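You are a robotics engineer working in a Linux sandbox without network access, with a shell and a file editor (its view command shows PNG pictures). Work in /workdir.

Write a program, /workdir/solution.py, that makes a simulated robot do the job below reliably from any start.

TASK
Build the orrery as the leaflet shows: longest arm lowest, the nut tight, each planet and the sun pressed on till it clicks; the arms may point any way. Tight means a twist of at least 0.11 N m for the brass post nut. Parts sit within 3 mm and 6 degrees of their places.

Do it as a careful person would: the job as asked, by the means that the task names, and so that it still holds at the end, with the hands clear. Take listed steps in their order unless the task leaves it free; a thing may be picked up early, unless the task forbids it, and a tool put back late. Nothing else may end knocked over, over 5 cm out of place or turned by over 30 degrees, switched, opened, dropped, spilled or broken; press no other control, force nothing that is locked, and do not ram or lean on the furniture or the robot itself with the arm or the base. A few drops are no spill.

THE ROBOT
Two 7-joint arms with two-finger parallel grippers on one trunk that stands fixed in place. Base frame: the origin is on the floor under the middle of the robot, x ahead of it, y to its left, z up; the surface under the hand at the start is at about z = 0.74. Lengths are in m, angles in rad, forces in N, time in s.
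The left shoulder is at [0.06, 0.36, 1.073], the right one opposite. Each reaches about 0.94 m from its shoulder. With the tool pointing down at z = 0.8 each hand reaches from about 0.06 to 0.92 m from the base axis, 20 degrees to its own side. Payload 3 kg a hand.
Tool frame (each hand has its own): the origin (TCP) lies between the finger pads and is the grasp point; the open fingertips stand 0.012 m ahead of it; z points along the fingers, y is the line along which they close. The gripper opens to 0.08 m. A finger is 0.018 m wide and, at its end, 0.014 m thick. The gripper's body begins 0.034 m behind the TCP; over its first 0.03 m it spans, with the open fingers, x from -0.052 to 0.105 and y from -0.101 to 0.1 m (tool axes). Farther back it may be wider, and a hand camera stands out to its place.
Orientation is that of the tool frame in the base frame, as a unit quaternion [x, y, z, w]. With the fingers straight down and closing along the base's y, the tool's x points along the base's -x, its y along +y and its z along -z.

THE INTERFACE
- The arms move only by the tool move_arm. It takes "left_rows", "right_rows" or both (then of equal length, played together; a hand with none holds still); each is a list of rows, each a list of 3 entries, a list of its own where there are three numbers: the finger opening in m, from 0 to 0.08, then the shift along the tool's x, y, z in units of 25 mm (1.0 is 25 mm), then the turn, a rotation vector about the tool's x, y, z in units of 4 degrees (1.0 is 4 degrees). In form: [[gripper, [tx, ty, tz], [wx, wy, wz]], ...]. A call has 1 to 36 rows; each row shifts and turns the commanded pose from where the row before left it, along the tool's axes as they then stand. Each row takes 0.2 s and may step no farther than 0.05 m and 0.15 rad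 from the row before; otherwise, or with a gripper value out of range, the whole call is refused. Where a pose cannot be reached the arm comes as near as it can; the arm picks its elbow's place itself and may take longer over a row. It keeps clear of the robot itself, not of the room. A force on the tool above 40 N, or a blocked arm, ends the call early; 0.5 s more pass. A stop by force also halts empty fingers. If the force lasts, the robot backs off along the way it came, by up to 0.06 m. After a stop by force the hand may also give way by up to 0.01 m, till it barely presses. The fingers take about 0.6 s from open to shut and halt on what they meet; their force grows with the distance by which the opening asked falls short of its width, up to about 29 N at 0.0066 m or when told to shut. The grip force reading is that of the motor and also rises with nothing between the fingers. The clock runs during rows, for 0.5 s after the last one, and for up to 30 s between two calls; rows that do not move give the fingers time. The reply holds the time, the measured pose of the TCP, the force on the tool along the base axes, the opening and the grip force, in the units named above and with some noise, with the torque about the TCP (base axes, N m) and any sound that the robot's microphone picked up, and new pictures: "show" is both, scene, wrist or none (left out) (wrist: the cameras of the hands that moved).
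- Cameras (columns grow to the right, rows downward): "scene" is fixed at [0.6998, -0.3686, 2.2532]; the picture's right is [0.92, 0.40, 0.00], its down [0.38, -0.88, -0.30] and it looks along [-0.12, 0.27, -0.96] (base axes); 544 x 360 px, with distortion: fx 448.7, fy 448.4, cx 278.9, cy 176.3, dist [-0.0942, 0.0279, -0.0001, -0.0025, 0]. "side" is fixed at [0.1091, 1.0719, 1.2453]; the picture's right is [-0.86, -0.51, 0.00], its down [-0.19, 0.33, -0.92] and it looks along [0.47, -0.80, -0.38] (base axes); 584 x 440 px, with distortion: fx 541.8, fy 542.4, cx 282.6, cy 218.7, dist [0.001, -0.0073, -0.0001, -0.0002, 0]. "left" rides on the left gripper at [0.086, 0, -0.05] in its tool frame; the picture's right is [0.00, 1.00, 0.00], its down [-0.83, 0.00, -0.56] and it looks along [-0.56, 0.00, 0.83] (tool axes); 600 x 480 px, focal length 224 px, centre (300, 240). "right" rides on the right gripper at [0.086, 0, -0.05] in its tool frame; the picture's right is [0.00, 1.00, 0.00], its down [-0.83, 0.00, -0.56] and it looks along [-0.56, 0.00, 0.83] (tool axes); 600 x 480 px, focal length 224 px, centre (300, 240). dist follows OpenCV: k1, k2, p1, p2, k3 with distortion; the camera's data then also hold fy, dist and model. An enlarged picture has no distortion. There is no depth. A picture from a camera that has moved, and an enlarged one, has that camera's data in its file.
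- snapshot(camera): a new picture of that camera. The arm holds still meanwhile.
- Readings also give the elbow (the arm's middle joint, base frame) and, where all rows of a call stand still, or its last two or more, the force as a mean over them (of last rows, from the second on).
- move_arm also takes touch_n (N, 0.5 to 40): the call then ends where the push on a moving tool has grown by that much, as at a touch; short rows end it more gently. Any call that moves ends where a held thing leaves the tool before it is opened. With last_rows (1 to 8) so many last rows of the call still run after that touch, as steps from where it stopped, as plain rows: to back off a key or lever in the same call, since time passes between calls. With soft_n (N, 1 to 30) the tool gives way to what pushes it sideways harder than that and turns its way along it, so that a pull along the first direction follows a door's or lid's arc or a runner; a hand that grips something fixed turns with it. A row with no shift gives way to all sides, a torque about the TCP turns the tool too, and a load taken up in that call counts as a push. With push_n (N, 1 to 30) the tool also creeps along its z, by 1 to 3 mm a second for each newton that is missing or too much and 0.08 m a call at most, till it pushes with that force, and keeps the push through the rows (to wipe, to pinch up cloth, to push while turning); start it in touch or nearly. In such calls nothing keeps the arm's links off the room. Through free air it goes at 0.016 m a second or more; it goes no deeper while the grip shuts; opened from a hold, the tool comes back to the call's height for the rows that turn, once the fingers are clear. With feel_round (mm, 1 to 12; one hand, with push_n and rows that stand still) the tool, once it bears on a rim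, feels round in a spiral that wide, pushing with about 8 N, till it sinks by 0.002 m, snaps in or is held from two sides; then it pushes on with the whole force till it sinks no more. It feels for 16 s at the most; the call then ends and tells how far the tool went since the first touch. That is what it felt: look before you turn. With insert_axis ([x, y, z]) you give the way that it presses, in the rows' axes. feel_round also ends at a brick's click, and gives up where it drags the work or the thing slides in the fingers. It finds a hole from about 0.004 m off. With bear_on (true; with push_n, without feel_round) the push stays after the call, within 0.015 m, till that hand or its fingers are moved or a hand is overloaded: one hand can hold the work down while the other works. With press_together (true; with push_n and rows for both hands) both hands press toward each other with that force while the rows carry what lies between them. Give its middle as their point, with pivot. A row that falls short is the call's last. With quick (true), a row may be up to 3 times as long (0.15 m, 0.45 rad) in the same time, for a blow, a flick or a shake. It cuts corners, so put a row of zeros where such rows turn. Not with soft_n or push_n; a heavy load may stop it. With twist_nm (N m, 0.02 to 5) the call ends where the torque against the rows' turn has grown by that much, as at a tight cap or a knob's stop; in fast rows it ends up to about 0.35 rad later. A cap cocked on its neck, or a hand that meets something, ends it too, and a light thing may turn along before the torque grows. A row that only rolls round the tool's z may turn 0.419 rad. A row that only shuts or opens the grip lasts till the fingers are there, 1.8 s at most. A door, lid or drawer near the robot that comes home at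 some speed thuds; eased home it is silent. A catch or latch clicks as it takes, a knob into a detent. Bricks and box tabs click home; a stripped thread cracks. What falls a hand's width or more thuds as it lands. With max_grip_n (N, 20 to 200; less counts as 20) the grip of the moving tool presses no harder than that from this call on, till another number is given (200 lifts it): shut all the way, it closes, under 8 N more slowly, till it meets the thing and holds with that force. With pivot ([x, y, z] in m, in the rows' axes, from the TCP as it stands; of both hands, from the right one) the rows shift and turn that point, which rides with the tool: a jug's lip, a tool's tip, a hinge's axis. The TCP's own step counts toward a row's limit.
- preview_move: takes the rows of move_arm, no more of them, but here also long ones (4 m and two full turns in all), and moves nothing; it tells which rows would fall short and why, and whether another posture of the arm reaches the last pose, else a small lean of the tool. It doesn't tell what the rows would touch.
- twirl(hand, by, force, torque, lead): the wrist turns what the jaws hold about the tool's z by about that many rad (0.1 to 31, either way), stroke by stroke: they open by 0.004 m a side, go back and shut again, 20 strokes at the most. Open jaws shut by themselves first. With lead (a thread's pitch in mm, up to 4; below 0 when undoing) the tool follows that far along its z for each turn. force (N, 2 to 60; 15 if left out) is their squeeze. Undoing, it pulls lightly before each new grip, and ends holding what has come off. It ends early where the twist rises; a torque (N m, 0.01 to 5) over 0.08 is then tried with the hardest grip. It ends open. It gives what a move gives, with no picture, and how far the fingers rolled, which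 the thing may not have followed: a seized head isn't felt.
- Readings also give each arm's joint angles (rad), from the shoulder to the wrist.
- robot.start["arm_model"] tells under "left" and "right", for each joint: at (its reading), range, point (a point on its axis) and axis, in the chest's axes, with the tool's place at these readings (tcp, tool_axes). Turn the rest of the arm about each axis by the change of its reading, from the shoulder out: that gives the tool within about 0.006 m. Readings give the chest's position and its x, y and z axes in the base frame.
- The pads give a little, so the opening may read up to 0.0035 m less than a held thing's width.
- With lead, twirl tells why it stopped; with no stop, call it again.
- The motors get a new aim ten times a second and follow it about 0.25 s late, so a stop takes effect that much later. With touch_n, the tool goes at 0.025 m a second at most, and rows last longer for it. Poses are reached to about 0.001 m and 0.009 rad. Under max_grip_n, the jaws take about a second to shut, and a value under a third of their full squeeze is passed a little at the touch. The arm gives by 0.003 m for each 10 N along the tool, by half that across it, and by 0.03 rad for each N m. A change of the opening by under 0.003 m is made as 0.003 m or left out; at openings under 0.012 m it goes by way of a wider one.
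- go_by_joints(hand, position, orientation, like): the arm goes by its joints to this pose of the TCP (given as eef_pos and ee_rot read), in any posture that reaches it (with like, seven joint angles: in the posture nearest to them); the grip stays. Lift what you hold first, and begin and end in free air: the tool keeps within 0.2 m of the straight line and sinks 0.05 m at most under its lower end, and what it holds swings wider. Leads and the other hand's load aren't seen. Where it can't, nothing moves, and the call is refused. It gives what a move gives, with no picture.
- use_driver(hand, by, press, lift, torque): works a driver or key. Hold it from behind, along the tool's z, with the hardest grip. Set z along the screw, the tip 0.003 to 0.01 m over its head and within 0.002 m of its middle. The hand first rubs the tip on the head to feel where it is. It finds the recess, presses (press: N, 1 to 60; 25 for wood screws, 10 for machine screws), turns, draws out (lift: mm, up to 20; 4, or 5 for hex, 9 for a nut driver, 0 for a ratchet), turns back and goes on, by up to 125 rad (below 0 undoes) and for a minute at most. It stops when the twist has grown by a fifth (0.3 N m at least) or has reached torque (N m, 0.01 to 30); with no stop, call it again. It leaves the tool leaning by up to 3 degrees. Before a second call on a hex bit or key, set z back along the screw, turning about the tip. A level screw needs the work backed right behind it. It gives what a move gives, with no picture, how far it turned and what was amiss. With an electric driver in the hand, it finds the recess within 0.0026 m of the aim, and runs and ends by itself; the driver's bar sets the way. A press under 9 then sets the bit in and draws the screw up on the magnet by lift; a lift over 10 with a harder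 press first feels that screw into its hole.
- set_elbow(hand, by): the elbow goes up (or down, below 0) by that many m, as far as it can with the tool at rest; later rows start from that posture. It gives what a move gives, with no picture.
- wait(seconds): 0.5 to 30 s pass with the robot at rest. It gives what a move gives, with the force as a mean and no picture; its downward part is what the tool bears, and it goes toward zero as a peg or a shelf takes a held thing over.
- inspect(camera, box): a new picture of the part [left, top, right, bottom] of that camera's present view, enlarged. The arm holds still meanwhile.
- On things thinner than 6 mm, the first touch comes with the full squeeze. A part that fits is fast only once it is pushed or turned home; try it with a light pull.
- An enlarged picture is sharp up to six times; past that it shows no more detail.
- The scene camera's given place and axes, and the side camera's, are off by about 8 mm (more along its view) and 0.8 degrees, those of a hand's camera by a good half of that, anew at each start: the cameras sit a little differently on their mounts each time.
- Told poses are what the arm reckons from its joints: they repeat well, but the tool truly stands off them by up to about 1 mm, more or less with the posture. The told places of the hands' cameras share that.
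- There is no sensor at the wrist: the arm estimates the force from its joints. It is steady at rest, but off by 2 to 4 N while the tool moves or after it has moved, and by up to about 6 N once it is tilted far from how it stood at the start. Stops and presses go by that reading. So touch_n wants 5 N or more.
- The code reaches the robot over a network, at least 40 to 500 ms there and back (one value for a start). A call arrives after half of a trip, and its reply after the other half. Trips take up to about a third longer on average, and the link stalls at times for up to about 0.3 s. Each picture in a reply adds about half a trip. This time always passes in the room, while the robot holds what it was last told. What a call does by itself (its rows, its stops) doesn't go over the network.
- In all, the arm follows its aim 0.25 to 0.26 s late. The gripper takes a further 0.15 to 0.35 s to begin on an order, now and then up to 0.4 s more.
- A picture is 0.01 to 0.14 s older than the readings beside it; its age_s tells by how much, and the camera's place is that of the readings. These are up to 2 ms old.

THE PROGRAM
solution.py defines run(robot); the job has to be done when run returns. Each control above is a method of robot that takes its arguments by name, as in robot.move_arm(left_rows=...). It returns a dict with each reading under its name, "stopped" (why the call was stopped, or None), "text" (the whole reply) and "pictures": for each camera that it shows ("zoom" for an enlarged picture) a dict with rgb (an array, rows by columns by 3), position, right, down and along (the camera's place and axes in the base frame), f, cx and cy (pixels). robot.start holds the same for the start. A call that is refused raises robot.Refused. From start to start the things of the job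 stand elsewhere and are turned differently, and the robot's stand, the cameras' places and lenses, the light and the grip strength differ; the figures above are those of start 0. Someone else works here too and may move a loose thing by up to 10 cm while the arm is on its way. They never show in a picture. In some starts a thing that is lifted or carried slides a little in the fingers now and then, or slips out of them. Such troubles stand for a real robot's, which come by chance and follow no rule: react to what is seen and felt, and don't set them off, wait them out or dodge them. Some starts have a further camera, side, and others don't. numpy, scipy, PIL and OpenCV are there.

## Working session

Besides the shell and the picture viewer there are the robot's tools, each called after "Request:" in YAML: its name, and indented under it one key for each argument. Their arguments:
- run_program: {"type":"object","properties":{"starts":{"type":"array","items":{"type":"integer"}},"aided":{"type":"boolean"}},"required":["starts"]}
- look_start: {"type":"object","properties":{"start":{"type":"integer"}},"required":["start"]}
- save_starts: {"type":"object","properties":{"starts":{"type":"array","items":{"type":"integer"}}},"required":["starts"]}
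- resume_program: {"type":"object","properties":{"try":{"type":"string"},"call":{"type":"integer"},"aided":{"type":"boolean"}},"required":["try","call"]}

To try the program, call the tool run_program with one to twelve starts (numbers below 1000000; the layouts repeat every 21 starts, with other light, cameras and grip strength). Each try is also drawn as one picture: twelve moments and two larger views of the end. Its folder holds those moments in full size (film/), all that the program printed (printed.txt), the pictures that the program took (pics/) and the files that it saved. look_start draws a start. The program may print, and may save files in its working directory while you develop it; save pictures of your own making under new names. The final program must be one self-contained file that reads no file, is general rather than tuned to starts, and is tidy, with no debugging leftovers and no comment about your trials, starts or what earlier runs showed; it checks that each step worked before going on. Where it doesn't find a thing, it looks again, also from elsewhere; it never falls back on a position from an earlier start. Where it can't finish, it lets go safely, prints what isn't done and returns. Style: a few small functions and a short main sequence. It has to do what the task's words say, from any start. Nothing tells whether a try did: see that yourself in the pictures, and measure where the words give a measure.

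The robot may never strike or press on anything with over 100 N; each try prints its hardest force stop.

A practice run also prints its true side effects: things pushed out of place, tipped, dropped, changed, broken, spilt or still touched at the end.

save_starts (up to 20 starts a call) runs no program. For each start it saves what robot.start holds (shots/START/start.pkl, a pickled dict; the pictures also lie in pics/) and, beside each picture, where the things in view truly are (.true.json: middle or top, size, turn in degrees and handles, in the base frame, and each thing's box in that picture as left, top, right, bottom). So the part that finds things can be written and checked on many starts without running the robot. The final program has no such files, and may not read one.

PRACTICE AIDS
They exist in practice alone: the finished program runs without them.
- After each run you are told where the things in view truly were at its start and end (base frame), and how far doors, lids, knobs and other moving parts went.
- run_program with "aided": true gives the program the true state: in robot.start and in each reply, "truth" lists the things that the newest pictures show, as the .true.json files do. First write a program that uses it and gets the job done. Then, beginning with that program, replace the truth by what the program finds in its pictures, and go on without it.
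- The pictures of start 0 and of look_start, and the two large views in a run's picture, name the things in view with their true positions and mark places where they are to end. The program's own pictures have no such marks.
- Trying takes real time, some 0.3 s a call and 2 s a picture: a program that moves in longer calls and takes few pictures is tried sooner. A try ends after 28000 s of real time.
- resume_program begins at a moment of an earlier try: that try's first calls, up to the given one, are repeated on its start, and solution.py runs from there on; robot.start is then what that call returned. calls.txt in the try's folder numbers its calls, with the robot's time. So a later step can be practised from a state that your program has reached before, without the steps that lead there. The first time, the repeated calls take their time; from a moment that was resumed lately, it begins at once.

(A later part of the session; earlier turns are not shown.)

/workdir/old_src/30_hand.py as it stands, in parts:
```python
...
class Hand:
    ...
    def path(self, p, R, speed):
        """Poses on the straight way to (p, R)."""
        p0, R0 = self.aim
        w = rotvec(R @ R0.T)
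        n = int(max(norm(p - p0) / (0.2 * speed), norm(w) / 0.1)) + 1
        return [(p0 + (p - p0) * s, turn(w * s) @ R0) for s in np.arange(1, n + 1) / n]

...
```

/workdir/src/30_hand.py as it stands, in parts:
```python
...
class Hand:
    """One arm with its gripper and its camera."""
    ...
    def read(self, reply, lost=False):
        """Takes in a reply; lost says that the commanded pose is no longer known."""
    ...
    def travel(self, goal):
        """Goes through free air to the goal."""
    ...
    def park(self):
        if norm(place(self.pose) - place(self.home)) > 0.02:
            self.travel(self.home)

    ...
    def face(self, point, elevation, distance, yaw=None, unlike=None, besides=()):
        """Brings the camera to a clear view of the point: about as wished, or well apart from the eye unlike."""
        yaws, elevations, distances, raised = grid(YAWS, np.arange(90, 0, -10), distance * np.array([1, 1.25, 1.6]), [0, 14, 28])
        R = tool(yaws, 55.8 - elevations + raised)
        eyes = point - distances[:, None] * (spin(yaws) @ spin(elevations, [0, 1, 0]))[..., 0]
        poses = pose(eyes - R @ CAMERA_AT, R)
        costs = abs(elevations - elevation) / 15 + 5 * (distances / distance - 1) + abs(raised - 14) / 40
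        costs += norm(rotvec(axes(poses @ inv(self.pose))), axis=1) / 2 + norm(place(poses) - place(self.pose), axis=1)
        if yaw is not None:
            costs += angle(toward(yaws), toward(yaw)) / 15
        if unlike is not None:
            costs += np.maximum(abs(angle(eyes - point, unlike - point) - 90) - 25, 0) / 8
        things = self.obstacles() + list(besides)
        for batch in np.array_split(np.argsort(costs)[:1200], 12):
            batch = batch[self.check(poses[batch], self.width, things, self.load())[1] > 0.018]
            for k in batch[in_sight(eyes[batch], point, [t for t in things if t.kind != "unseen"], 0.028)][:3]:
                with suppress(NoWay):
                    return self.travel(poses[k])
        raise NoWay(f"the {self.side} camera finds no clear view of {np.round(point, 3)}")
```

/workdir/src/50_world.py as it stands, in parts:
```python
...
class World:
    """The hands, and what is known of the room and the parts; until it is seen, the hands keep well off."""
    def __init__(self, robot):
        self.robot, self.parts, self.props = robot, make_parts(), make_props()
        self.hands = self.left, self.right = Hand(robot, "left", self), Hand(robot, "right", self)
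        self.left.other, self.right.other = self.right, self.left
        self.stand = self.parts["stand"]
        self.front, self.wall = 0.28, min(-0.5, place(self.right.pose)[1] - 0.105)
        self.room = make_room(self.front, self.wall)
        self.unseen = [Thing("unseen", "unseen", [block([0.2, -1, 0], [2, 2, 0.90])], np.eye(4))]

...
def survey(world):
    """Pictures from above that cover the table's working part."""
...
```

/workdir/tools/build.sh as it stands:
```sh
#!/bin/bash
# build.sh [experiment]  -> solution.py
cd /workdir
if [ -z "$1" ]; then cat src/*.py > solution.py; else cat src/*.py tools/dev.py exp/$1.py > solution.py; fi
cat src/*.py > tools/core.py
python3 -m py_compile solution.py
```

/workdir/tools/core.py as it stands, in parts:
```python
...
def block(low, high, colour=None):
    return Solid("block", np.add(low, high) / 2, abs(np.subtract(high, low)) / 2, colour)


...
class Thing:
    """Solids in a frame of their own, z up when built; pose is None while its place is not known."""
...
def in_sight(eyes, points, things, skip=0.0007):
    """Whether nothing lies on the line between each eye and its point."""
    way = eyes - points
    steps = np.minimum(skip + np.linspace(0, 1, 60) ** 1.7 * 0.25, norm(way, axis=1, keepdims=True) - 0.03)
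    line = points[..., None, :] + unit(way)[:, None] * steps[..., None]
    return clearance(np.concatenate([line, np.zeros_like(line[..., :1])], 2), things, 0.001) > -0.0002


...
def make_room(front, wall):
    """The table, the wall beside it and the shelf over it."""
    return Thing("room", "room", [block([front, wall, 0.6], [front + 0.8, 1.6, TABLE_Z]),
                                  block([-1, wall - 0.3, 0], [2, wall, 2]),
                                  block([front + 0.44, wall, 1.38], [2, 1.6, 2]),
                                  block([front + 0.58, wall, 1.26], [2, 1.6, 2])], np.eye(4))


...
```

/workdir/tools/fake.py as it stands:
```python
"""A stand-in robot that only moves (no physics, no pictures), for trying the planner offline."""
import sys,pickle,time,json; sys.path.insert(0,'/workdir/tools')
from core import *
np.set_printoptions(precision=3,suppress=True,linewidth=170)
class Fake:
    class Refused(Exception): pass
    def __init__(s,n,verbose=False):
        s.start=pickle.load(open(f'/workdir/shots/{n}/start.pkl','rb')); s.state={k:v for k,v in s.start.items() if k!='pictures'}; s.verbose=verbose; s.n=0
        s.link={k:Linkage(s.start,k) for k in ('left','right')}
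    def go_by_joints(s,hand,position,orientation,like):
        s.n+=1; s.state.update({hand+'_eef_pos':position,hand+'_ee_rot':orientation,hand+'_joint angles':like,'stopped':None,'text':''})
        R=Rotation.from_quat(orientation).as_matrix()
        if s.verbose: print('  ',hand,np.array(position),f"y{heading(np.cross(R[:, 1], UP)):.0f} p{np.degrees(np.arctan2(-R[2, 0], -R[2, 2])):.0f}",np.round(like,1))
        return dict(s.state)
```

```bash
cd /workdir && python3 - <<'EOF'
s=open('src/30_hand.py').read()
s=s.replace('''            for k in batch[in_sight(eyes[batch], point, things, 0.028)][:3]:''','''            for k in batch[in_sight(eyes[batch], point, [t for t in things if t.kind != "unseen"], 0.028)][:3]:''')
open('src/30_hand.py','w').write(s)
s=open('src/50_world.py').read()
s=s.replace('Thing("unseen", "room"','Thing("unseen", "unseen"')
open('src/50_world.py','w').write(s)
EOF
tools/build.sh survey; cat > tools/t2.py <<'EOF'
import sys; sys.path.insert(0,'/workdir/tools')
from fake import *
for n,front,wall,st in ((0,.3,-.535,(.478,.077)),(10,.5,-.6,(.72,0.02))):
    r=Fake(n,True); w=World(r); t=time.time()
    for h in w.hands: h.travel(h.home)
    w.front,w.wall=front,wall; w.room=make_room(front,wall); w.unseen.append(Thing("unseen", "unseen", [block([w.front + 0.42, -1, 0], [2, 2, 1.02])], np.eye(4)))
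    Hand.look=lambda *a:None
    survey(w); print(time.time()-t); t=time.time()
    for h in w.hands:
        h.other.park()
        for yaw,el in ((60, 70), (0, 60), (-60, 45), (-110, 70), (-165, 80)): h.face(np.array([*st,.759]),el,.29,yaw*h.sign)
    print(time.time()-t)
EOF
python3 tools/t2.py
```

```text
   left [0.34 0.38 1.12] y0 p-0 [-0.1 -0.9  0.   2.7 -0.   1.3 -0.1]
   right [ 0.34 -0.38  1.12] y0 p-0 [-0.1 -0.9  0.   2.7 -0.   1.3 -0.1]
   left [0.593 0.665 1.073] y0 p-20 [-0.5  0.4  0.   1.5 -0.2  1.6 -0.4]
   left [0.593 0.465 1.073] y0 p-20 [-0.2  0.2  0.   1.8 -0.1  1.5 -0.2]
   left [0.593 0.265 1.073] y0 p-20 [0.2 0.2 0.  1.8 0.1 1.5 0.1]
   left [0.593 0.065 1.073] y0 p-20 [0.5 0.4 0.  1.5 0.2 1.6 0.4]
   left [0.34 0.38 1.12] y0 p-0 [-0.1 -0.9  0.   2.7 -0.   1.3 -0.1]
   right [ 0.593 -0.335  1.073] y0 p-20 [0.  0.2 0.  1.8 0.  1.5 0. ]
   right [ 0.593 -0.135  1.073] y0 p-20 [0.4 0.3 0.  1.6 0.1 1.6 0.3]
   right [ 0.34 -0.38  1.12] y0 p-0 [-0.1 -0.9  0.   2.7 -0.   1.3 -0.1]
0.49057602882385254
   left [0.471 0.065 0.981] y60 p-0 [ 0.6 -0.   0.   2.3  0.   0.8  1.7]
   left [0.426 0.077 0.976] y0 p10 [ 0.7 -0.2  0.   2.6 -0.2  0.6  0.8]
   left [0.452 0.122 0.976] y-60 p10 [ 0.5 -0.2  0.   2.6  0.2  0.6 -0.6]
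   left [0.481 0.09  0.981] y-105 p-0 [ 0.6 -0.   0.   2.3 -0.   0.8 -1.3]
   left [0.453 0.07  0.98 ] y-165 p-10 [ 0.7 -0.1  0.   2.5 -0.2  0.7 -2. ]
   left [0.34 0.38 1.12] y0 p-0 [-0.1 -0.9  0.   2.7 -0.   1.3 -0.1]
   right [0.464 0.101 0.962] y-60 p-14 [0.8 0.3 0.  2.  0.3 0.8 1.6]
   right [0.426 0.077 0.976] y0 p10 [ 0.9  0.1  0.   2.2 -0.2  0.7  1. ]
   right [0.434 0.    0.963] y60 p20 [ 0.8 -0.   0.   2.5  0.3  0.3 -0.5]
   right [0.481 0.064 0.981] y105 p-0 [ 0.8  0.2  0.   2.  -0.   0.9 -1. ]
   right [0.453 0.084 0.98 ] y165 p-10 [ 0.9  0.2  0.   2.1 -0.2  0.8 -1.8]
0.7262904644012451
   left [0.34 0.38 1.12] y0 p-0 [-0.1 -0.9  0.   2.7  0.   1.3 -0.1]
   right [ 0.34 -0.38  1.12] y0 p-0 [-0.1 -0.9  0.   2.7  0.   1.3 -0.1]
   left [0.762 0.545 1.073] y-60 p-20 [-0.2  0.7  0.   1.  -0.3  1.5 -1.2]
   left [0.762 0.345 1.073] y-60 p-20 [ 0.1  0.7  0.   1.1 -0.3  1.6 -0.9]
   left [0.73  0.137 1.073] y-90 p-20 [ 0.4  0.6  0.   1.2 -0.3  1.5 -1.1]
   left [ 0.685 -0.045  1.073] y-135 p-20 [ 0.7  0.6  0.   1.2 -0.4  1.3 -1.6]
   left [0.34 0.38 1.12] y0 p-0 [-0.1 -0.9  0.   2.7  0.   1.3 -0.1]
   right [ 0.762 -0.345  1.073] y60 p-20 [ 0.1  0.7  0.   1.1 -0.3  1.6 -0.9]
   right [ 0.73  -0.137  1.073] y90 p-20 [ 0.4  0.6  0.   1.2 -0.3  1.5 -1.1]
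   right [ 0.34 -0.38  1.12] y0 p-0 [-0.1 -0.9  0.   2.7  0.   1.3 -0.1]
0.499875545501709
   left [0.713 0.008 0.981] y60 p-0 [0.5 0.7 0.  1.3 0.  1.2 1.5]
   left [0.668 0.02  0.976] y0 p10 [ 0.5  0.5  0.   1.7 -0.1  0.8  0.6]
   left [0.676 0.097 0.963] y-60 p20 [ 0.4  0.4  0.   1.9  0.4  0.6 -1. ]
   left [0.723 0.033 0.981] y-105 p-0 [ 0.5  0.7  0.   1.3 -0.   1.2 -1.4]
   left [0.695 0.013 0.98 ] y-165 p-10 [ 0.5  0.6  0.   1.5 -0.2  0.9 -2.3]
   left [0.34 0.38 1.12] y0 p-0 [-0.1 -0.9  0.   2.7  0.   1.3 -0.1]
   right [0.713 0.032 0.981] y-60 p-0 [0.5 0.8 0.  1.1 0.  1.2 1.6]
   right [0.668 0.02  0.976] y0 p10 [ 0.6  0.5  0.   1.6 -0.1  0.9  0.6]
   right [ 0.676 -0.057  0.963] y60 p20 [ 0.4  0.4  0.   1.9  0.4  0.6 -0.9]
   right [0.723 0.007 0.981] y105 p-0 [ 0.5  0.8  0.   1.1 -0.   1.2 -1.3]
   right [0.695 0.027 0.98 ] y165 p-10 [ 0.6  0.6  0.   1.4 -0.2  1.  -2.2]
0.7547082901000977
```

Request:
run_program:
  starts: [0,1,2,3,4,5,6,7,8,9,12,13]
  aided: true

```text
start 0: the program ran to its end; ended at 68 s after 47 calls; force stops 0; side effects: none; picture: runs/037_start0/film.png
truly, at the start (base frame, m): orrery stand middle [0.478, 0.077, 0.811], turned -23.0 degrees; blue neptune arm middle [0.48, 0.342, 0.808], turned 0.0 degrees; teal uranus arm middle [0.468, -0.102, 0.802], turned 0.0 degrees; yellow saturn arm middle [0.71, 0.603, 0.787], turned -2.0 degrees; brown jupiter arm middle [0.575, -0.152, 0.789], turned 180.0 degrees; red mars arm middle [0.357, 0.478, 0.787], turned -40.0 degrees; green earth arm middle [0.324, -0.009, 0.772], turned 99.0 degrees; white venus arm middle [0.522, 0.252, 0.767], turned -135.0 degrees; grey mercury arm middle [0.534, -0.315, 0.771], turned -87.0 degrees; cream planet ring middle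 [0.623, -0.272, 0.76], turned -90.0 degrees; blue neptune ball middle [0.706, -0.306, 0.748], turned -32.0 degrees; teal uranus ball middle [0.429, 0.276, 0.749], turned -105.0 degrees; yellow saturn ball middle [0.334, -0.271, 0.758], turned 147.0 degrees; brown jupiter ball middle [0.718, 0.487, 0.753], turned -49.0 degrees; red mars ball middle [0.536, -0.401, 0.746], turned -143.0 degrees; green earth ball middle [0.395, 0.402, 0.756], turned 90.0 degrees
truly, at the end (base frame, m): orrery stand middle [0.478, 0.077, 0.811], turned -23.0 degrees; blue neptune arm middle [0.48, 0.342, 0.808], turned 0.0 degrees; teal uranus arm middle [0.468, -0.102, 0.802], turned 0.0 degrees; yellow saturn arm middle [0.71, 0.603, 0.787], turned -2.0 degrees; brown jupiter arm middle [0.575, -0.152, 0.789], turned 180.0 degrees; red mars arm middle [0.357, 0.478, 0.787], turned -40.0 degrees; green earth arm middle [0.324, -0.009, 0.772], turned 99.0 degrees; white venus arm middle [0.522, 0.252, 0.767], turned -135.0 degrees; grey mercury arm middle [0.534, -0.315, 0.771], turned -87.0 degrees; cream planet ring middle [0.623, -0.272, 0.76], turned -90.0 degrees; blue neptune ball middle [0.706, -0.306, 0.748], turned -32.0 degrees; teal uranus ball middle [0.429, 0.276, 0.749], turned -105.0 degrees; yellow saturn ball middle [0.334, -0.271, 0.758], turned 147.0 degrees; brown jupiter ball middle [0.718, 0.487, 0.753], turned -49.0 degrees; red mars ball middle [0.536, -0.401, 0.746], turned -143.0 degrees; green earth ball middle [0.395, 0.402, 0.756], turned 90.0 degrees
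#41 pic19 right  
#42 t=63 R go_b  [0.4535, 0.0836, 0.9808] y165 p-10 F [0, 0, -1] w 0.0801  
#43 pic20 right  
#44 t=65 R move  [0.4537, 0.0833, 0.9805] y165 p-10 F [0, 0, -1] w 0.02  
#45 pic21 right  
#46 t=67 R move  [0.4537, 0.0833, 0.9805] y165 p-10 F [0, 0, -1] w 0.0697  
#47 pic22 right  
mount [-0.0032  0.0012 -0.001   0.0054 -0.0054  0.0016] [0.4785 0.0759 0.74  ] [0.478, 0.077, 0.811]

start 1: the program ran to its end; ended at 81 s after 47 calls; force stops 0; side effects: none; picture: runs/037_start1/film.png
truly, at the start (base frame, m): orrery stand middle [0.602, 0.115, 0.811], turned 12.0 degrees; blue neptune arm middle [0.58, 0.342, 0.808], turned 0.0 degrees; teal uranus arm middle [0.568, -0.102, 0.802], turned 0.0 degrees; yellow saturn arm middle [0.655, 0.392, 0.796], turned 180.0 degrees; brown jupiter arm middle [0.909, -0.241, 0.78], turned -89.0 degrees; red mars arm middle [0.518, 0.442, 0.787], turned 0.0 degrees; green earth arm middle [0.608, -0.151, 0.781], turned -14.0 degrees; white venus arm middle [0.644, 0.283, 0.767], turned 163.0 degrees; grey mercury arm middle [0.45, -0.194, 0.771], turned -141.0 degrees; cream planet ring middle [0.723, -0.272, 0.76], turned -90.0 degrees; blue neptune ball middle [0.471, -0.346, 0.748], turned -21.0 degrees; teal uranus ball middle [0.574, 0.282, 0.749], turned -3.0 degrees; yellow saturn ball middle [0.537, -0.03, 0.758], turned 61.0 degrees; brown jupiter ball middle [0.525, 0.258, 0.753], turned -17.0 degrees; red mars ball middle [0.776, -0.012, 0.746], turned -163.0 degrees; green earth ball middle [0.49, 0.227, 0.747], turned 124.0 degrees
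truly, at the end (base frame, m): orrery stand middle [0.602, 0.115, 0.811], turned 12.0 degrees; blue neptune arm middle [0.58, 0.342, 0.808], turned 0.0 degrees; teal uranus arm middle [0.568, -0.102, 0.802], turned 0.0 degrees; yellow saturn arm middle [0.655, 0.392, 0.796], turned 180.0 degrees; brown jupiter arm middle [0.909, -0.241, 0.78], turned -89.0 degrees; red mars arm middle [0.518, 0.442, 0.787], turned 0.0 degrees; green earth arm middle [0.608, -0.151, 0.781], turned -14.0 degrees; white venus arm middle [0.644, 0.283, 0.767], turned 163.0 degrees; grey mercury arm middle [0.45, -0.194, 0.771], turned -141.0 degrees; cream planet ring middle [0.723, -0.272, 0.76], turned -90.0 degrees; blue neptune ball middle [0.471, -0.346, 0.748], turned -21.0 degrees; teal uranus ball middle [0.574, 0.282, 0.749], turned -3.0 degrees; yellow saturn ball middle [0.537, -0.03, 0.758], turned 61.0 degrees; brown jupiter ball middle [0.525, 0.258, 0.753], turned -17.0 degrees; red mars ball middle [0.776, -0.012, 0.746], turned -163.0 degrees; green earth ball middle [0.49, 0.227, 0.747], turned 124.0 degrees
9  
#41 pic19 right  
#42 t=76 R go_b  [0.5771, 0.1218, 0.9801] y165 p-10 F [1, 0, -1] w 0.0799  
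#43 pic20 right  
#44 t=78 R move  [0.5773, 0.1217, 0.98] y165 p-10 F [2, 0, -1] w 0.0194  
#45 pic21 right  
#46 t=80 R move  [0.5773, 0.1217, 0.98] y165 p-10 F [1, 0, -1] w 0.07  
#47 pic22 right  
mount [-0.0003 -0.0025  0.0079  0.005   0.0061  0.0002] [0.6017 0.1153 0.74  ] [0.602, 0.115, 0.811]

start 2: the program ran to its end; ended at 64 s after 47 calls; force stops 0; side effects: none; picture: runs/037_start2/film.png
truly, at the start (base frame, m): orrery stand middle [0.561, 0.159, 0.811], turned 59.0 degrees; blue neptune arm middle [0.58, 0.342, 0.808], turned 0.0 degrees; teal uranus arm middle [0.559, -0.074, 0.802], turned 0.0 degrees; yellow saturn arm middle [0.815, 0.366, 0.793], turned -1.0 degrees; brown jupiter arm middle [0.73, -0.162, 0.789], turned 14.0 degrees; red mars arm middle [0.512, 0.647, 0.778], turned 128.0 degrees; green earth arm middle [0.53, -0.384, 0.772], turned -101.0 degrees; white venus arm middle [0.642, 0.598, 0.771], turned 115.0 degrees; grey mercury arm middle [0.623, -0.288, 0.771], turned 76.0 degrees; cream planet ring middle [0.713, -0.245, 0.76], turned -90.0 degrees; blue neptune ball middle [0.407, -0.216, 0.748], turned 177.0 degrees; teal uranus ball middle [0.477, 0.384, 0.758], turned -147.0 degrees; yellow saturn ball middle [0.472, 0.018, 0.758], turned -51.0 degrees; brown jupiter ball middle [0.721, 0.295, 0.753], turned 176.0 degrees; red mars ball middle [0.463, -0.274, 0.755], turned -121.0 degrees; green earth ball middle [0.804, 0.558, 0.747], turned -105.0 degrees
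truly, at the end (base frame, m): orrery stand middle [0.561, 0.159, 0.811], turned 59.0 degrees; blue neptune arm middle [0.58, 0.342, 0.808], turned 0.0 degrees; teal uranus arm middle [0.559, -0.074, 0.802], turned 0.0 degrees; yellow saturn arm middle [0.815, 0.366, 0.793], turned -1.0 degrees; brown jupiter arm middle [0.73, -0.162, 0.789], turned 14.0 degrees; red mars arm middle [0.512, 0.647, 0.778], turned 128.0 degrees; green earth arm middle [0.53, -0.384, 0.772], turned -101.0 degrees; white venus arm middle [0.642, 0.598, 0.771], turned 115.0 degrees; grey mercury arm middle [0.623, -0.288, 0.771], turned 76.0 degrees; cream planet ring middle [0.713, -0.245, 0.76], turned -90.0 degrees; blue neptune ball middle [0.407, -0.216, 0.748], turned 177.0 degrees; teal uranus ball middle [0.477, 0.384, 0.758], turned -147.0 degrees; yellow saturn ball middle [0.472, 0.018, 0.758], turned -51.0 degrees; brown jupiter ball middle [0.721, 0.295, 0.753], turned 176.0 degrees; red mars ball middle [0.463, -0.274, 0.755], turned -121.0 degrees; green earth ball middle [0.804, 0.558, 0.747], turned -105.0 degrees
08  
#41 pic19 right  
#42 t=60 R go_b  [0.5368, 0.1662, 0.9801] y165 p-10 F [2, -2, -1] w 0.08  
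#43 pic20 right  
#44 t=62 R move  [0.5368, 0.1662, 0.9802] y165 p-10 F [3, -2, -1] w 0.02  
#45 pic21 right  
#46 t=64 R move  [0.5368, 0.1662, 0.9802] y165 p-10 F [3, -2, -1] w 0.0703  
#47 pic22 right  
mount [0.0002 0.0025 0.0036 0.     0.0017 0.0047] [0.5614 0.1592 0.74  ] [0.561, 0.159, 0.811]

start 3: the program ran to its end; ended at 72 s after 47 calls; force stops 0; side effects: none; picture: runs/037_start3/film.png
truly, at the start (base frame, m): orrery stand middle [0.555, 0.048, 0.811], turned -176.0 degrees; blue neptune arm middle [0.53, 0.292, 0.808], turned 0.0 degrees; teal uranus arm middle [0.518, -0.152, 0.802], turned 0.0 degrees; yellow saturn arm middle [0.595, 0.198, 0.787], turned 162.0 degrees; brown jupiter arm middle [0.467, -0.44, 0.78], turned 175.0 degrees; red mars arm middle [0.365, 0.512, 0.778], turned 93.0 degrees; green earth arm middle [0.458, -0.252, 0.781], turned 0.0 degrees; white venus arm middle [0.685, 0.548, 0.772], turned 108.0 degrees; grey mercury arm middle [0.836, -0.307, 0.762], turned 70.0 degrees; cream planet ring middle [0.673, -0.322, 0.76], turned -90.0 degrees; blue neptune ball middle [0.675, -0.236, 0.757], turned -55.0 degrees; teal uranus ball middle [0.417, 0.184, 0.749], turned -148.0 degrees; yellow saturn ball middle [0.678, -0.071, 0.758], turned -127.0 degrees; brown jupiter ball middle [0.583, 0.453, 0.762], turned 66.0 degrees; red mars ball middle [0.449, -0.203, 0.755], turned 7.0 degrees; green earth ball middle [0.377, 0.308, 0.747], turned 14.0 degrees
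truly, at the end (base frame, m): orrery stand middle [0.555, 0.048, 0.811], turned -176.0 degrees; blue neptune arm middle [0.53, 0.292, 0.808], turned 0.0 degrees; teal uranus arm middle [0.518, -0.152, 0.802], turned 0.0 degrees; yellow saturn arm middle [0.595, 0.198, 0.787], turned 162.0 degrees; brown jupiter arm middle [0.467, -0.44, 0.78], turned 175.0 degrees; red mars arm middle [0.365, 0.512, 0.778], turned 93.0 degrees; green earth arm middle [0.458, -0.252, 0.781], turned 0.0 degrees; white venus arm middle [0.685, 0.548, 0.772], turned 108.0 degrees; grey mercury arm middle [0.836, -0.307, 0.762], turned 70.0 degrees; cream planet ring middle [0.673, -0.322, 0.76], turned -90.0 degrees; blue neptune ball middle [0.675, -0.236, 0.757], turned -55.0 degrees; teal uranus ball middle [0.417, 0.184, 0.749], turned -148.0 degrees; yellow saturn ball middle [0.678, -0.071, 0.758], turned -127.0 degrees; brown jupiter ball middle [0.583, 0.453, 0.762], turned 66.0 degrees; red mars ball middle [0.449, -0.203, 0.755], turned 7.0 degrees; green earth ball middle [0.377, 0.308, 0.747], turned 14.0 degrees

#41 pic19 right  
#42 t=67 R go_b  [0.5303, 0.0552, 0.9804] y165 p-10 F [2, 0, 0] w 0.08  
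#43 pic20 right  
#44 t=70 R move  [0.5291, 0.0552, 0.9802] y165 p-10 F [1, -1, 1] w 0.0203  
#45 pic21 right  
#46 t=72 R move  [0.5291, 0.0551, 0.9802] y165 p-10 F [1, -1, 1] w 0.0699  
#47 pic22 right  
mount [ 0.002   0.0056  0.0004 -0.0016 -0.0023 -0.0015] [0.5543 0.0483 0.74  ] [0.555, 0.048, 0.811]

start 4: the program ran to its end; ended at 65 s after 47 calls; force stops 0; side effects: none; picture: runs/037_start4/film.png
truly, at the start (base frame, m): orrery stand middle [0.608, 0.002, 0.811], turned -127.0 degrees; blue neptune arm middle [0.62, 0.248, 0.808], turned 0.0 degrees; teal uranus arm middle [0.592, -0.212, 0.802], turned 5.0 degrees; yellow saturn arm middle [0.68, 0.555, 0.787], turned -179.0 degrees; brown jupiter arm middle [0.702, -0.253, 0.789], turned -175.0 degrees; red mars arm middle [0.557, 0.347, 0.787], turned 0.0 degrees; green earth arm middle [0.557, -0.301, 0.781], turned 109.0 degrees; white venus arm middle [0.708, 0.15, 0.767], turned -164.0 degrees; grey mercury arm middle [0.726, -0.52, 0.762], turned 7.0 degrees; cream planet ring middle [0.76, -0.369, 0.76], turned -85.0 degrees; blue neptune ball middle [0.844, -0.456, 0.748], turned -55.0 degrees; teal uranus ball middle [0.525, 0.524, 0.748], turned 7.0 degrees; yellow saturn ball middle [0.75, -0.082, 0.758], turned -105.0 degrees; brown jupiter ball middle [0.461, 0.146, 0.753], turned 108.0 degrees; red mars ball middle [0.613, -0.14, 0.746], turned -10.0 degrees; green earth ball middle [0.589, 0.451, 0.756], turned 151.0 degrees
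truly, at the end (base frame, m): orrery stand middle [0.608, 0.002, 0.811], turned -127.0 degrees; blue neptune arm middle [0.62, 0.248, 0.808], turned 0.0 degrees; teal uranus arm middle [0.592, -0.212, 0.802], turned 5.0 degrees; yellow saturn arm middle [0.68, 0.555, 0.787], turned -179.0 degrees; brown jupiter arm middle [0.702, -0.253, 0.789], turned -175.0 degrees; red mars arm middle [0.557, 0.347, 0.787], turned 0.0 degrees; green earth arm middle [0.557, -0.301, 0.781], turned 109.0 degrees; white venus arm middle [0.708, 0.15, 0.767], turned -164.0 degrees; grey mercury arm middle [0.726, -0.52, 0.762], turned 7.0 degrees; cream planet ring middle [0.76, -0.369, 0.76], turned -85.0 degrees; blue neptune ball middle [0.844, -0.456, 0.748], turned -55.0 degrees; teal uranus ball middle [0.525, 0.524, 0.748], turned 7.0 degrees; yellow saturn ball middle [0.75, -0.082, 0.758], turned -105.0 degrees; brown jupiter ball middle [0.461, 0.146, 0.753], turned 108.0 degrees; red mars ball middle [0.613, -0.14, 0.746], turned -10.0 degrees; green earth ball middle [0.589, 0.451, 0.756], turned 151.0 degrees
#41 pic19 right  
#42 t=61 R go_b  [0.5828, 0.0083, 0.9803] y165 p-10 F [0, -2, 0] w 0.08  
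#43 pic20 right  
#44 t=63 R move  [0.5828, 0.0084, 0.9802] y165 p-10 F [0, -2, 0] w 0.0203  
#45 pic21 right  
#46 t=65 R move  [0.5828, 0.0084, 0.9802] y165 p-10 F [0, -2, 0] w 0.0699  
#47 pic22 right  
mount [-0.0023  0.0034 -0.0005  0.004   0.0033 -0.0105] [0.6075 0.0016 0.74  ] [0.608, 0.002, 0.811]

start 5: the program ran to its end; ended at 65 s after 47 calls; force stops 0; side effects: none; picture: runs/037_start5/film.png
truly, at the start (base frame, m): orrery stand middle [0.618, 0.076, 0.811], turned 88.0 degrees; blue neptune arm middle [0.63, 0.292, 0.808], turned 0.0 degrees; teal uranus arm middle [0.618, -0.152, 0.802], turned 0.0 degrees; yellow saturn arm middle [0.68, 0.578, 0.792], turned 123.0 degrees; brown jupiter arm middle [0.714, -0.431, 0.78], turned -15.0 degrees; red mars arm middle [0.548, 0.191, 0.778], turned -172.0 degrees; green earth arm middle [0.507, -0.221, 0.781], turned -38.0 degrees; white venus arm middle [0.844, 0.447, 0.767], turned 103.0 degrees; grey mercury arm middle [0.644, -0.079, 0.762], turned -77.0 degrees; cream planet ring middle [0.773, -0.322, 0.76], turned -90.0 degrees; blue neptune ball middle [0.783, -0.088, 0.748], turned -32.0 degrees; teal uranus ball middle [0.639, 0.194, 0.749], turned 174.0 degrees; yellow saturn ball middle [0.494, -0.086, 0.758], turned 18.0 degrees; brown jupiter ball middle [0.796, 0.549, 0.753], turned 155.0 degrees; red mars ball middle [0.759, -0.219, 0.755], turned -49.0 degrees; green earth ball middle [0.761, 0.244, 0.747], turned -107.0 degrees
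truly, at the end (base frame, m): orrery stand middle [0.618, 0.076, 0.811], turned 88.0 degrees; blue neptune arm middle [0.63, 0.292, 0.808], turned 0.0 degrees; teal uranus arm middle [0.618, -0.152, 0.802], turned 0.0 degrees; yellow saturn arm middle [0.68, 0.578, 0.792], turned 123.0 degrees; brown jupiter arm middle [0.714, -0.431, 0.78], turned -15.0 degrees; red mars arm middle [0.548, 0.191, 0.778], turned -172.0 degrees; green earth arm middle [0.507, -0.221, 0.781], turned -38.0 degrees; white venus arm middle [0.844, 0.447, 0.767], turned 103.0 degrees; grey mercury arm middle [0.644, -0.079, 0.762], turned -77.0 degrees; cream planet ring middle [0.773, -0.322, 0.76], turned -90.0 degrees; blue neptune ball middle [0.783, -0.088, 0.748], turned -32.0 degrees; teal uranus ball middle [0.639, 0.194, 0.749], turned 174.0 degrees; yellow saturn ball middle [0.494, -0.086, 0.758], turned 18.0 degrees; brown jupiter ball middle [0.796, 0.549, 0.753], turned 155.0 degrees; red mars ball middle [0.759, -0.219, 0.755], turned -49.0 degrees; green earth ball middle [0.761, 0.244, 0.747], turned -107.0 degrees
1 pic19 right  
#42 t=60 R go_b  [0.5943, 0.0833, 0.9804] y165 p-10 F [-1, 0, 1] w 0.0799  
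#43 pic20 right  
#44 t=62 R move  [0.5945, 0.0832, 0.9805] y165 p-10 F [-1, 0, 1] w 0.0201  
#45 pic21 right  
#46 t=64 R move  [0.5944, 0.0832, 0.9805] y165 p-10 F [-1, 0, 1] w 0.0696  
#47 pic22 right  
mount [-0.0016  0.0041 -0.0016  0.0063 -0.004  -0.0002] [0.6189 0.0763 0.74  ] [0.618, 0.076, 0.811]

start 6: the program ran to its end; ended at 69 s after 47 calls; force stops 0; side effects: none; picture: runs/037_start6/film.png
truly, at the start (base frame, m): orrery stand middle [0.503, 0.124, 0.811], turned -31.0 degrees; blue neptune arm middle [0.48, 0.342, 0.808], turned 0.0 degrees; teal uranus arm middle [0.468, -0.102, 0.802], turned 0.0 degrees; yellow saturn arm middle [0.641, 0.553, 0.796], turned 79.0 degrees; brown jupiter arm middle [0.575, -0.152, 0.789], turned 180.0 degrees; red mars arm middle [0.464, 0.544, 0.787], turned 94.0 degrees; green earth arm middle [0.54, -0.022, 0.772], turned 169.0 degrees; white venus arm middle [0.517, 0.268, 0.767], turned -1.0 degrees; grey mercury arm middle [0.349, -0.323, 0.771], turned -170.0 degrees; cream planet ring middle [0.623, -0.272, 0.76], turned -90.0 degrees; blue neptune ball middle [0.561, -0.254, 0.757], turned 25.0 degrees; teal uranus ball middle [0.673, 0.4, 0.749], turned 100.0 degrees; yellow saturn ball middle [0.491, -0.384, 0.758], turned 160.0 degrees; brown jupiter ball middle [0.396, 0.518, 0.762], turned -118.0 degrees; red mars ball middle [0.441, -0.399, 0.746], turned 45.0 degrees; green earth ball middle [0.435, 0.383, 0.756], turned 175.0 degrees
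truly, at the end (base frame, m): orrery stand middle [0.503, 0.124, 0.811], turned -31.0 degrees; blue neptune arm middle [0.48, 0.342, 0.808], turned 0.0 degrees; teal uranus arm middle [0.468, -0.102, 0.802], turned 0.0 degrees; yellow saturn arm middle [0.641, 0.553, 0.796], turned 79.0 degrees; brown jupiter arm middle [0.575, -0.152, 0.789], turned 180.0 degrees; red mars arm middle [0.464, 0.544, 0.787], turned 94.0 degrees; green earth arm middle [0.54, -0.022, 0.772], turned 169.0 degrees; white venus arm middle [0.517, 0.268, 0.767], turned -1.0 degrees; grey mercury arm middle [0.349, -0.323, 0.771], turned -170.0 degrees; cream planet ring middle [0.623, -0.272, 0.76], turned -90.0 degrees; blue neptune ball middle [0.561, -0.254, 0.757], turned 25.0 degrees; teal uranus ball middle [0.673, 0.4, 0.749], turned 100.0 degrees; yellow saturn ball middle [0.491, -0.384, 0.758], turned 160.0 degrees; brown jupiter ball middle [0.396, 0.518, 0.762], turned -118.0 degrees; red mars ball middle [0.441, -0.399, 0.746], turned 45.0 degrees; green earth ball middle [0.435, 0.383, 0.756], turned 175.0 degrees
 
#41 pic19 right  
#42 t=64 R go_b  [0.478, 0.1307, 0.9797] y165 p-10 F [1, 0, -1] w 0.08  
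#43 pic20 right  
#44 t=66 R move  [0.4782, 0.1308, 0.9801] y165 p-10 F [1, 0, -1] w 0.0198  
#45 pic21 right  
#46 t=68 R move  [0.4782, 0.1308, 0.9801] y165 p-10 F [1, 0, 0] w 0.0699  
#47 pic22 right  
mount [-0.      0.0037 -0.0072  0.0067  0.0021  0.0019] [0.5031 0.1241 0.74  ] [0.503, 0.124, 0.811]

start 7: the program ran to its end; ended at 71 s after 47 calls; force stops 0; side effects: none; picture: runs/037_start7/film.png
truly, at the start (base frame, m): orrery stand middle [0.714, 0.038, 0.811], turned -87.0 degrees; blue neptune arm middle [0.68, 0.242, 0.808], turned 0.0 degrees; teal uranus arm middle [0.668, -0.202, 0.802], turned 0.0 degrees; yellow saturn arm middle [0.755, 0.292, 0.796], turned -180.0 degrees; brown jupiter arm middle [0.684, -0.521, 0.78], turned -26.0 degrees; red mars arm middle [0.606, 0.166, 0.778], turned -2.0 degrees; green earth arm middle [0.746, -0.118, 0.772], turned 106.0 degrees; white venus arm middle [0.55, 0.534, 0.767], turned 62.0 degrees; grey mercury arm middle [0.759, -0.291, 0.771], turned 23.0 degrees; cream planet ring middle [0.823, -0.372, 0.76], turned -90.0 degrees; blue neptune ball middle [0.689, -0.418, 0.757], turned 5.0 degrees; teal uranus ball middle [0.577, 0.104, 0.749], turned -161.0 degrees; yellow saturn ball middle [0.611, -0.104, 0.758], turned 155.0 degrees; brown jupiter ball middle [0.633, 0.398, 0.765], turned 56.0 degrees; red mars ball middle [0.926, -0.393, 0.746], turned 47.0 degrees; green earth ball middle [0.842, 0.087, 0.747], turned 89.0 degrees
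truly, at the end (base frame, m): orrery stand middle [0.714, 0.038, 0.811], turned -87.0 degrees; blue neptune arm middle [0.68, 0.242, 0.808], turned 0.0 degrees; teal uranus arm middle [0.668, -0.202, 0.802], turned 0.0 degrees; yellow saturn arm middle [0.755, 0.292, 0.796], turned -180.0 degrees; brown jupiter arm middle [0.684, -0.521, 0.78], turned -26.0 degrees; red mars arm middle [0.606, 0.166, 0.778], turned -2.0 degrees; green earth arm middle [0.746, -0.118, 0.772], turned 106.0 degrees; white venus arm middle [0.55, 0.534, 0.767], turned 62.0 degrees; grey mercury arm middle [0.759, -0.291, 0.771], turned 23.0 degrees; cream planet ring middle [0.823, -0.372, 0.76], turned -90.0 degrees; blue neptune ball middle [0.689, -0.418, 0.757], turned 5.0 degrees; teal uranus ball middle [0.577, 0.104, 0.749], turned -161.0 degrees; yellow saturn ball middle [0.611, -0.104, 0.758], turned 155.0 degrees; brown jupiter ball middle [0.633, 0.398, 0.765], turned 56.0 degrees; green earth ball middle [0.842, 0.087, 0.747], turned 89.0 degrees; white venus ball middle [0.825, -0.118, 0.747], turned -172.0 degrees

#41 pic19 right  
#42 t=66 R go_b  [0.6894, 0.0457, 0.9801] y165 p-10 F [-2, 0, 1] w 0.08  
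#43 pic20 right  
#44 t=68 R move  [0.6896, 0.0457, 0.9803] y165 p-10 F [0, -1, 1] w 0.0204  
#45 pic21 right  
#46 t=71 R move  [0.6896, 0.0457, 0.9803] y165 p-10 F [-1, -1, 1] w 0.07  
#47 pic22 right  
mount [-0.0017  0.0023 -0.0034 -0.0084  0.0087  0.0022] [0.7139 0.0384 0.74  ] [0.714, 0.038, 0.811]

start 8: the program ran to its end; ended at 80 s after 47 calls; force stops 0; side effects: none; picture: runs/037_start8/film.png
truly, at the start (base frame, m): orrery stand middle [0.522, 0.121, 0.811], turned -94.0 degrees; blue neptune arm middle [0.526, 0.328, 0.808], turned 1.0 degrees; teal uranus arm middle [0.515, -0.088, 0.802], turned 0.0 degrees; yellow saturn arm middle [0.6, 0.38, 0.796], turned -179.0 degrees; brown jupiter arm middle [0.665, 0.083, 0.78], turned 73.0 degrees; red mars arm middle [0.461, 0.427, 0.787], turned 1.0 degrees; green earth arm middle [0.427, -0.015, 0.772], turned -169.0 degrees; white venus arm middle [0.721, 0.602, 0.767], turned 95.0 degrees; grey mercury arm middle [0.453, -0.363, 0.762], turned -9.0 degrees; cream planet ring middle [0.671, -0.257, 0.76], turned -90.0 degrees; blue neptune ball middle [0.462, -0.222, 0.757], turned -165.0 degrees; teal uranus ball middle [0.73, 0.368, 0.749], turned -115.0 degrees; yellow saturn ball middle [0.592, -0.363, 0.758], turned 152.0 degrees; brown jupiter ball middle [0.546, 0.508, 0.765], turned 62.0 degrees; red mars ball middle [0.677, -0.358, 0.746], turned 131.0 degrees; green earth ball middle [0.724, 0.466, 0.747], turned 98.0 degrees
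truly, at the end (base frame, m): orrery stand middle [0.522, 0.121, 0.811], turned -94.0 degrees; blue neptune arm middle [0.526, 0.328, 0.808], turned 1.0 degrees; teal uranus arm middle [0.515, -0.088, 0.802], turned 0.0 degrees; yellow saturn arm middle [0.6, 0.38, 0.796], turned -179.0 degrees; brown jupiter arm middle [0.665, 0.083, 0.78], turned 73.0 degrees; red mars arm middle [0.461, 0.427, 0.787], turned 1.0 degrees; green earth arm middle [0.427, -0.015, 0.772], turned -169.0 degrees; white venus arm middle [0.721, 0.602, 0.767], turned 95.0 degrees; grey mercury arm middle [0.453, -0.363, 0.762], turned -9.0 degrees; cream planet ring middle [0.671, -0.257, 0.76], turned -90.0 degrees; blue neptune ball middle [0.462, -0.222, 0.757], turned -165.0 degrees; teal uranus ball middle [0.73, 0.368, 0.749], turned -115.0 degrees; yellow saturn ball middle [0.592, -0.363, 0.758], turned 152.0 degrees; brown jupiter ball middle [0.546, 0.508, 0.765], turned 62.0 degrees; red mars ball middle [0.677, -0.358, 0.746], turned 131.0 degrees; green earth ball middle [0.724, 0.466, 0.747], turned 98.0 degrees
 
#41 pic19 right  
#42 t=74 R go_b  [0.4971, 0.1276, 0.9797] y165 p-10 F [1, 0, -1] w 0.08  
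#43 pic20 right  
#44 t=77 R move  [0.4974, 0.1274, 0.9798] y165 p-10 F [1, 1, 0] w 0.0203  
#45 pic21 right  
#46 t=80 R move  [0.4974, 0.1274, 0.9798] y165 p-10 F [1, 1, 0] w 0.0697  
#47 pic22 right  
mount [ 0.0005  0.0038 -0.0004 -0.004  -0.0053  0.0057] [0.5213 0.1201 0.74  ] [0.522, 0.121, 0.811]

start 9: the program ran to its end; ended at 64 s after 47 calls; force stops 0; side effects: none; picture: runs/037_start9/film.png
truly, at the start (base frame, m): orrery stand middle [0.537, 0.116, 0.811], turned -119.0 degrees; blue neptune arm middle [0.53, 0.342, 0.808], turned 0.0 degrees; teal uranus arm middle [0.518, -0.102, 0.802], turned 0.0 degrees; yellow saturn arm middle [0.605, 0.392, 0.796], turned 180.0 degrees; brown jupiter arm middle [0.625, -0.152, 0.789], turned 180.0 degrees; red mars arm middle [0.468, 0.442, 0.787], turned 0.0 degrees; green earth arm middle [0.46, -0.362, 0.772], turned 1.0 degrees; white venus arm middle [0.673, 0.183, 0.767], turned -88.0 degrees; grey mercury arm middle [0.79, -0.14, 0.762], turned -156.0 degrees; cream planet ring middle [0.673, -0.272, 0.76], turned -90.0 degrees; blue neptune ball middle [0.609, -0.049, 0.748], turned 59.0 degrees; teal uranus ball middle [0.61, 0.271, 0.749], turned 51.0 degrees; yellow saturn ball middle [0.467, -0.24, 0.767], turned 119.0 degrees; brown jupiter ball middle [0.688, 0.6, 0.753], turned 101.0 degrees; red mars ball middle [0.746, -0.292, 0.746], turned -134.0 degrees; green earth ball middle [0.416, 0.403, 0.756], turned -9.0 degrees
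truly, at the end (base frame, m): orrery stand middle [0.537, 0.116, 0.811], turned -119.0 degrees; blue neptune arm middle [0.53, 0.342, 0.808], turned 0.0 degrees; teal uranus arm middle [0.518, -0.102, 0.802], turned 0.0 degrees; yellow saturn arm middle [0.605, 0.392, 0.796], turned 180.0 degrees; brown jupiter arm middle [0.625, -0.152, 0.789], turned 180.0 degrees; red mars arm middle [0.468, 0.442, 0.787], turned 0.0 degrees; green earth arm middle [0.46, -0.362, 0.772], turned 1.0 degrees; white venus arm middle [0.673, 0.183, 0.767], turned -88.0 degrees; grey mercury arm middle [0.79, -0.14, 0.762], turned -156.0 degrees; cream planet ring middle [0.673, -0.272, 0.76], turned -90.0 degrees; blue neptune ball middle [0.609, -0.049, 0.748], turned 59.0 degrees; teal uranus ball middle [0.61, 0.271, 0.749], turned 51.0 degrees; yellow saturn ball middle [0.467, -0.24, 0.767], turned 119.0 degrees; brown jupiter ball middle [0.688, 0.6, 0.753], turned 101.0 degrees; red mars ball middle [0.746, -0.292, 0.746], turned -134.0 degrees; green earth ball middle [0.416, 0.403, 0.756], turned -9.0 degrees
0801  
#41 pic19 right  
#42 t=60 R go_b  [0.5127, 0.123, 0.98] y165 p-10 F [2, -1, 1] w 0.0801  
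#43 pic20 right  
#44 t=62 R move  [0.5128, 0.1228, 0.98] y165 p-10 F [2, 0, 2] w 0.0198  
#45 pic21 right  
#46 t=64 R move  [0.5128, 0.1228, 0.98] y165 p-10 F [2, 0, 2] w 0.0702  
#47 pic22 right  
mount [ 0.0005  0.006  -0.0025  0.0024 -0.0061  0.0018] [0.5365 0.1169 0.74  ] [0.537, 0.116, 0.811]

start 12: the program ran to its end; ended at 60 s after 47 calls; force stops 0; side effects: none; picture: runs/037_start12/film.png
truly, at the start (base frame, m): orrery stand middle [0.51, 0.137, 0.811], turned 114.0 degrees; blue neptune arm middle [0.48, 0.342, 0.808], turned 0.0 degrees; teal uranus arm middle [0.468, -0.102, 0.802], turned 0.0 degrees; yellow saturn arm middle [0.675, 0.632, 0.749], turned -2.0 degrees; brown jupiter arm middle [0.665, -0.373, 0.78], turned -34.0 degrees; red mars arm middle [0.478, 0.661, 0.778], turned 77.0 degrees; green earth arm middle [0.321, -0.339, 0.777], turned -112.0 degrees; white venus arm middle [0.682, 0.393, 0.773], turned 4.0 degrees; grey mercury arm middle [0.517, -0.37, 0.762], turned 9.0 degrees; cream planet ring middle [0.623, -0.272, 0.76], turned -90.0 degrees; blue neptune ball middle [0.699, -0.285, 0.748], turned -59.0 degrees; teal uranus ball middle [0.47, 0.292, 0.749], turned -148.0 degrees; yellow saturn ball middle [0.707, -0.148, 0.758], turned -10.0 degrees; brown jupiter ball middle [0.403, 0.591, 0.753], turned -30.0 degrees; red mars ball middle [0.464, -0.266, 0.755], turned -21.0 degrees; green earth ball middle [0.36, 0.389, 0.756], turned -92.0 degrees
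truly, at the end (base frame, m): orrery stand middle [0.51, 0.137, 0.811], turned 114.0 degrees; blue neptune arm middle [0.48, 0.342, 0.808], turned 0.0 degrees; teal uranus arm middle [0.468, -0.102, 0.802], turned 0.0 degrees; yellow saturn arm middle [0.675, 0.632, 0.749], turned -2.0 degrees; brown jupiter arm middle [0.665, -0.373, 0.78], turned -34.0 degrees; red mars arm middle [0.478, 0.661, 0.778], turned 77.0 degrees; green earth arm middle [0.321, -0.339, 0.777], turned -112.0 degrees; white venus arm middle [0.682, 0.393, 0.773], turned 4.0 degrees; grey mercury arm middle [0.517, -0.37, 0.762], turned 9.0 degrees; cream planet ring middle [0.623, -0.272, 0.76], turned -90.0 degrees; blue neptune ball middle [0.699, -0.285, 0.748], turned -59.0 degrees; teal uranus ball middle [0.47, 0.292, 0.749], turned -148.0 degrees; yellow saturn ball middle [0.707, -0.148, 0.758], turned -10.0 degrees; brown jupiter ball middle [0.403, 0.591, 0.753], turned -30.0 degrees; red mars ball middle [0.464, -0.266, 0.755], turned -21.0 degrees; green earth ball middle [0.36, 0.389, 0.756], turned -92.0 degrees
0.08  
#41 pic19 right  
#42 t=56 R go_b  [0.4847, 0.1442, 0.98] y165 p-10 F [0, 2, -2] w 0.08  
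#43 pic20 right  
#44 t=58 R move  [0.4847, 0.1444, 0.98] y165 p-10 F [0, 2, -1] w 0.0198  
#45 pic21 right  
#46 t=60 R move  [0.4846, 0.1444, 0.98] y165 p-10 F [0, 2, -1] w 0.0702  
#47 pic22 right  
mount [ 0.002  -0.0002 -0.0016  0.0068 -0.0007  0.0045] [0.5098 0.1379 0.74  ] [0.51, 0.137, 0.811]

start 13: the program ran to its end; ended at 63 s after 47 calls; force stops 0; side effects: none; picture: runs/037_start13/film.png
truly, at the start (base frame, m): orrery stand middle [0.623, 0.127, 0.811], turned -95.0 degrees; blue neptune arm middle [0.58, 0.342, 0.808], turned 0.0 degrees; teal uranus arm middle [0.565, -0.116, 0.802], turned -4.0 degrees; yellow saturn arm middle [0.77, 0.411, 0.795], turned -178.0 degrees; brown jupiter arm middle [0.676, -0.009, 0.78], turned 161.0 degrees; red mars arm middle [0.416, 0.549, 0.778], turned 92.0 degrees; green earth arm middle [0.484, -0.182, 0.781], turned -145.0 degrees; white venus arm middle [0.696, 0.489, 0.776], turned 82.0 degrees; grey mercury arm middle [0.463, 0.037, 0.762], turned 152.0 degrees; cream planet ring middle [0.708, -0.296, 0.76], turned -94.0 degrees; blue neptune ball middle [0.482, -0.346, 0.748], turned 174.0 degrees; teal uranus ball middle [0.735, 0.313, 0.755], turned -98.0 degrees; yellow saturn ball middle [0.551, -0.248, 0.765], turned 130.0 degrees; brown jupiter ball middle [0.782, 0.531, 0.753], turned -122.0 degrees; red mars ball middle [0.524, -0.349, 0.746], turned -140.0 degrees; green earth ball middle [0.51, 0.307, 0.75], turned 74.0 degrees
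truly, at the end (base frame, m): orrery stand middle [0.623, 0.127, 0.811], turned -95.0 degrees; blue neptune arm middle [0.58, 0.342, 0.808], turned 0.0 degrees; teal uranus arm middle [0.565, -0.116, 0.802], turned -4.0 degrees; yellow saturn arm middle [0.77, 0.411, 0.795], turned -178.0 degrees; brown jupiter arm middle [0.676, -0.009, 0.78], turned 161.0 degrees; red mars arm middle [0.416, 0.549, 0.778], turned 92.0 degrees; green earth arm middle [0.484, -0.182, 0.781], turned -145.0 degrees; white venus arm middle [0.696, 0.489, 0.776], turned 82.0 degrees; grey mercury arm middle [0.463, 0.037, 0.762], turned 152.0 degrees; cream planet ring middle [0.708, -0.296, 0.76], turned -94.0 degrees; blue neptune ball middle [0.482, -0.346, 0.748], turned 174.0 degrees; teal uranus ball middle [0.735, 0.313, 0.755], turned -98.0 degrees; yellow saturn ball middle [0.551, -0.248, 0.765], turned 130.0 degrees; brown jupiter ball middle [0.782, 0.531, 0.753], turned -122.0 degrees; green earth ball middle [0.51, 0.307, 0.75], turned 74.0 degrees; white venus ball middle [0.802, -0.275, 0.747], turned 147.0 degrees
41 pic19 right  
#42 t=59 R go_b  [0.5988, 0.1336, 0.9808] y165 p-10 F [2, 0, 0] w 0.0801  
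#43 pic20 right  
#44 t=61 R move  [0.5988, 0.1335, 0.9805] y165 p-10 F [1, -1, 0] w 0.0201  
#45 pic21 right  
#46 t=63 R move  [0.5988, 0.1336, 0.9805] y165 p-10 F [1, -1, 0] w 0.0702  
#47 pic22 right  
mount [ 0.0008 -0.0044 -0.0034 -0.0003  0.0107  0.0006] [0.6233 0.1272 0.74  ] [0.623, 0.127, 0.811]
```

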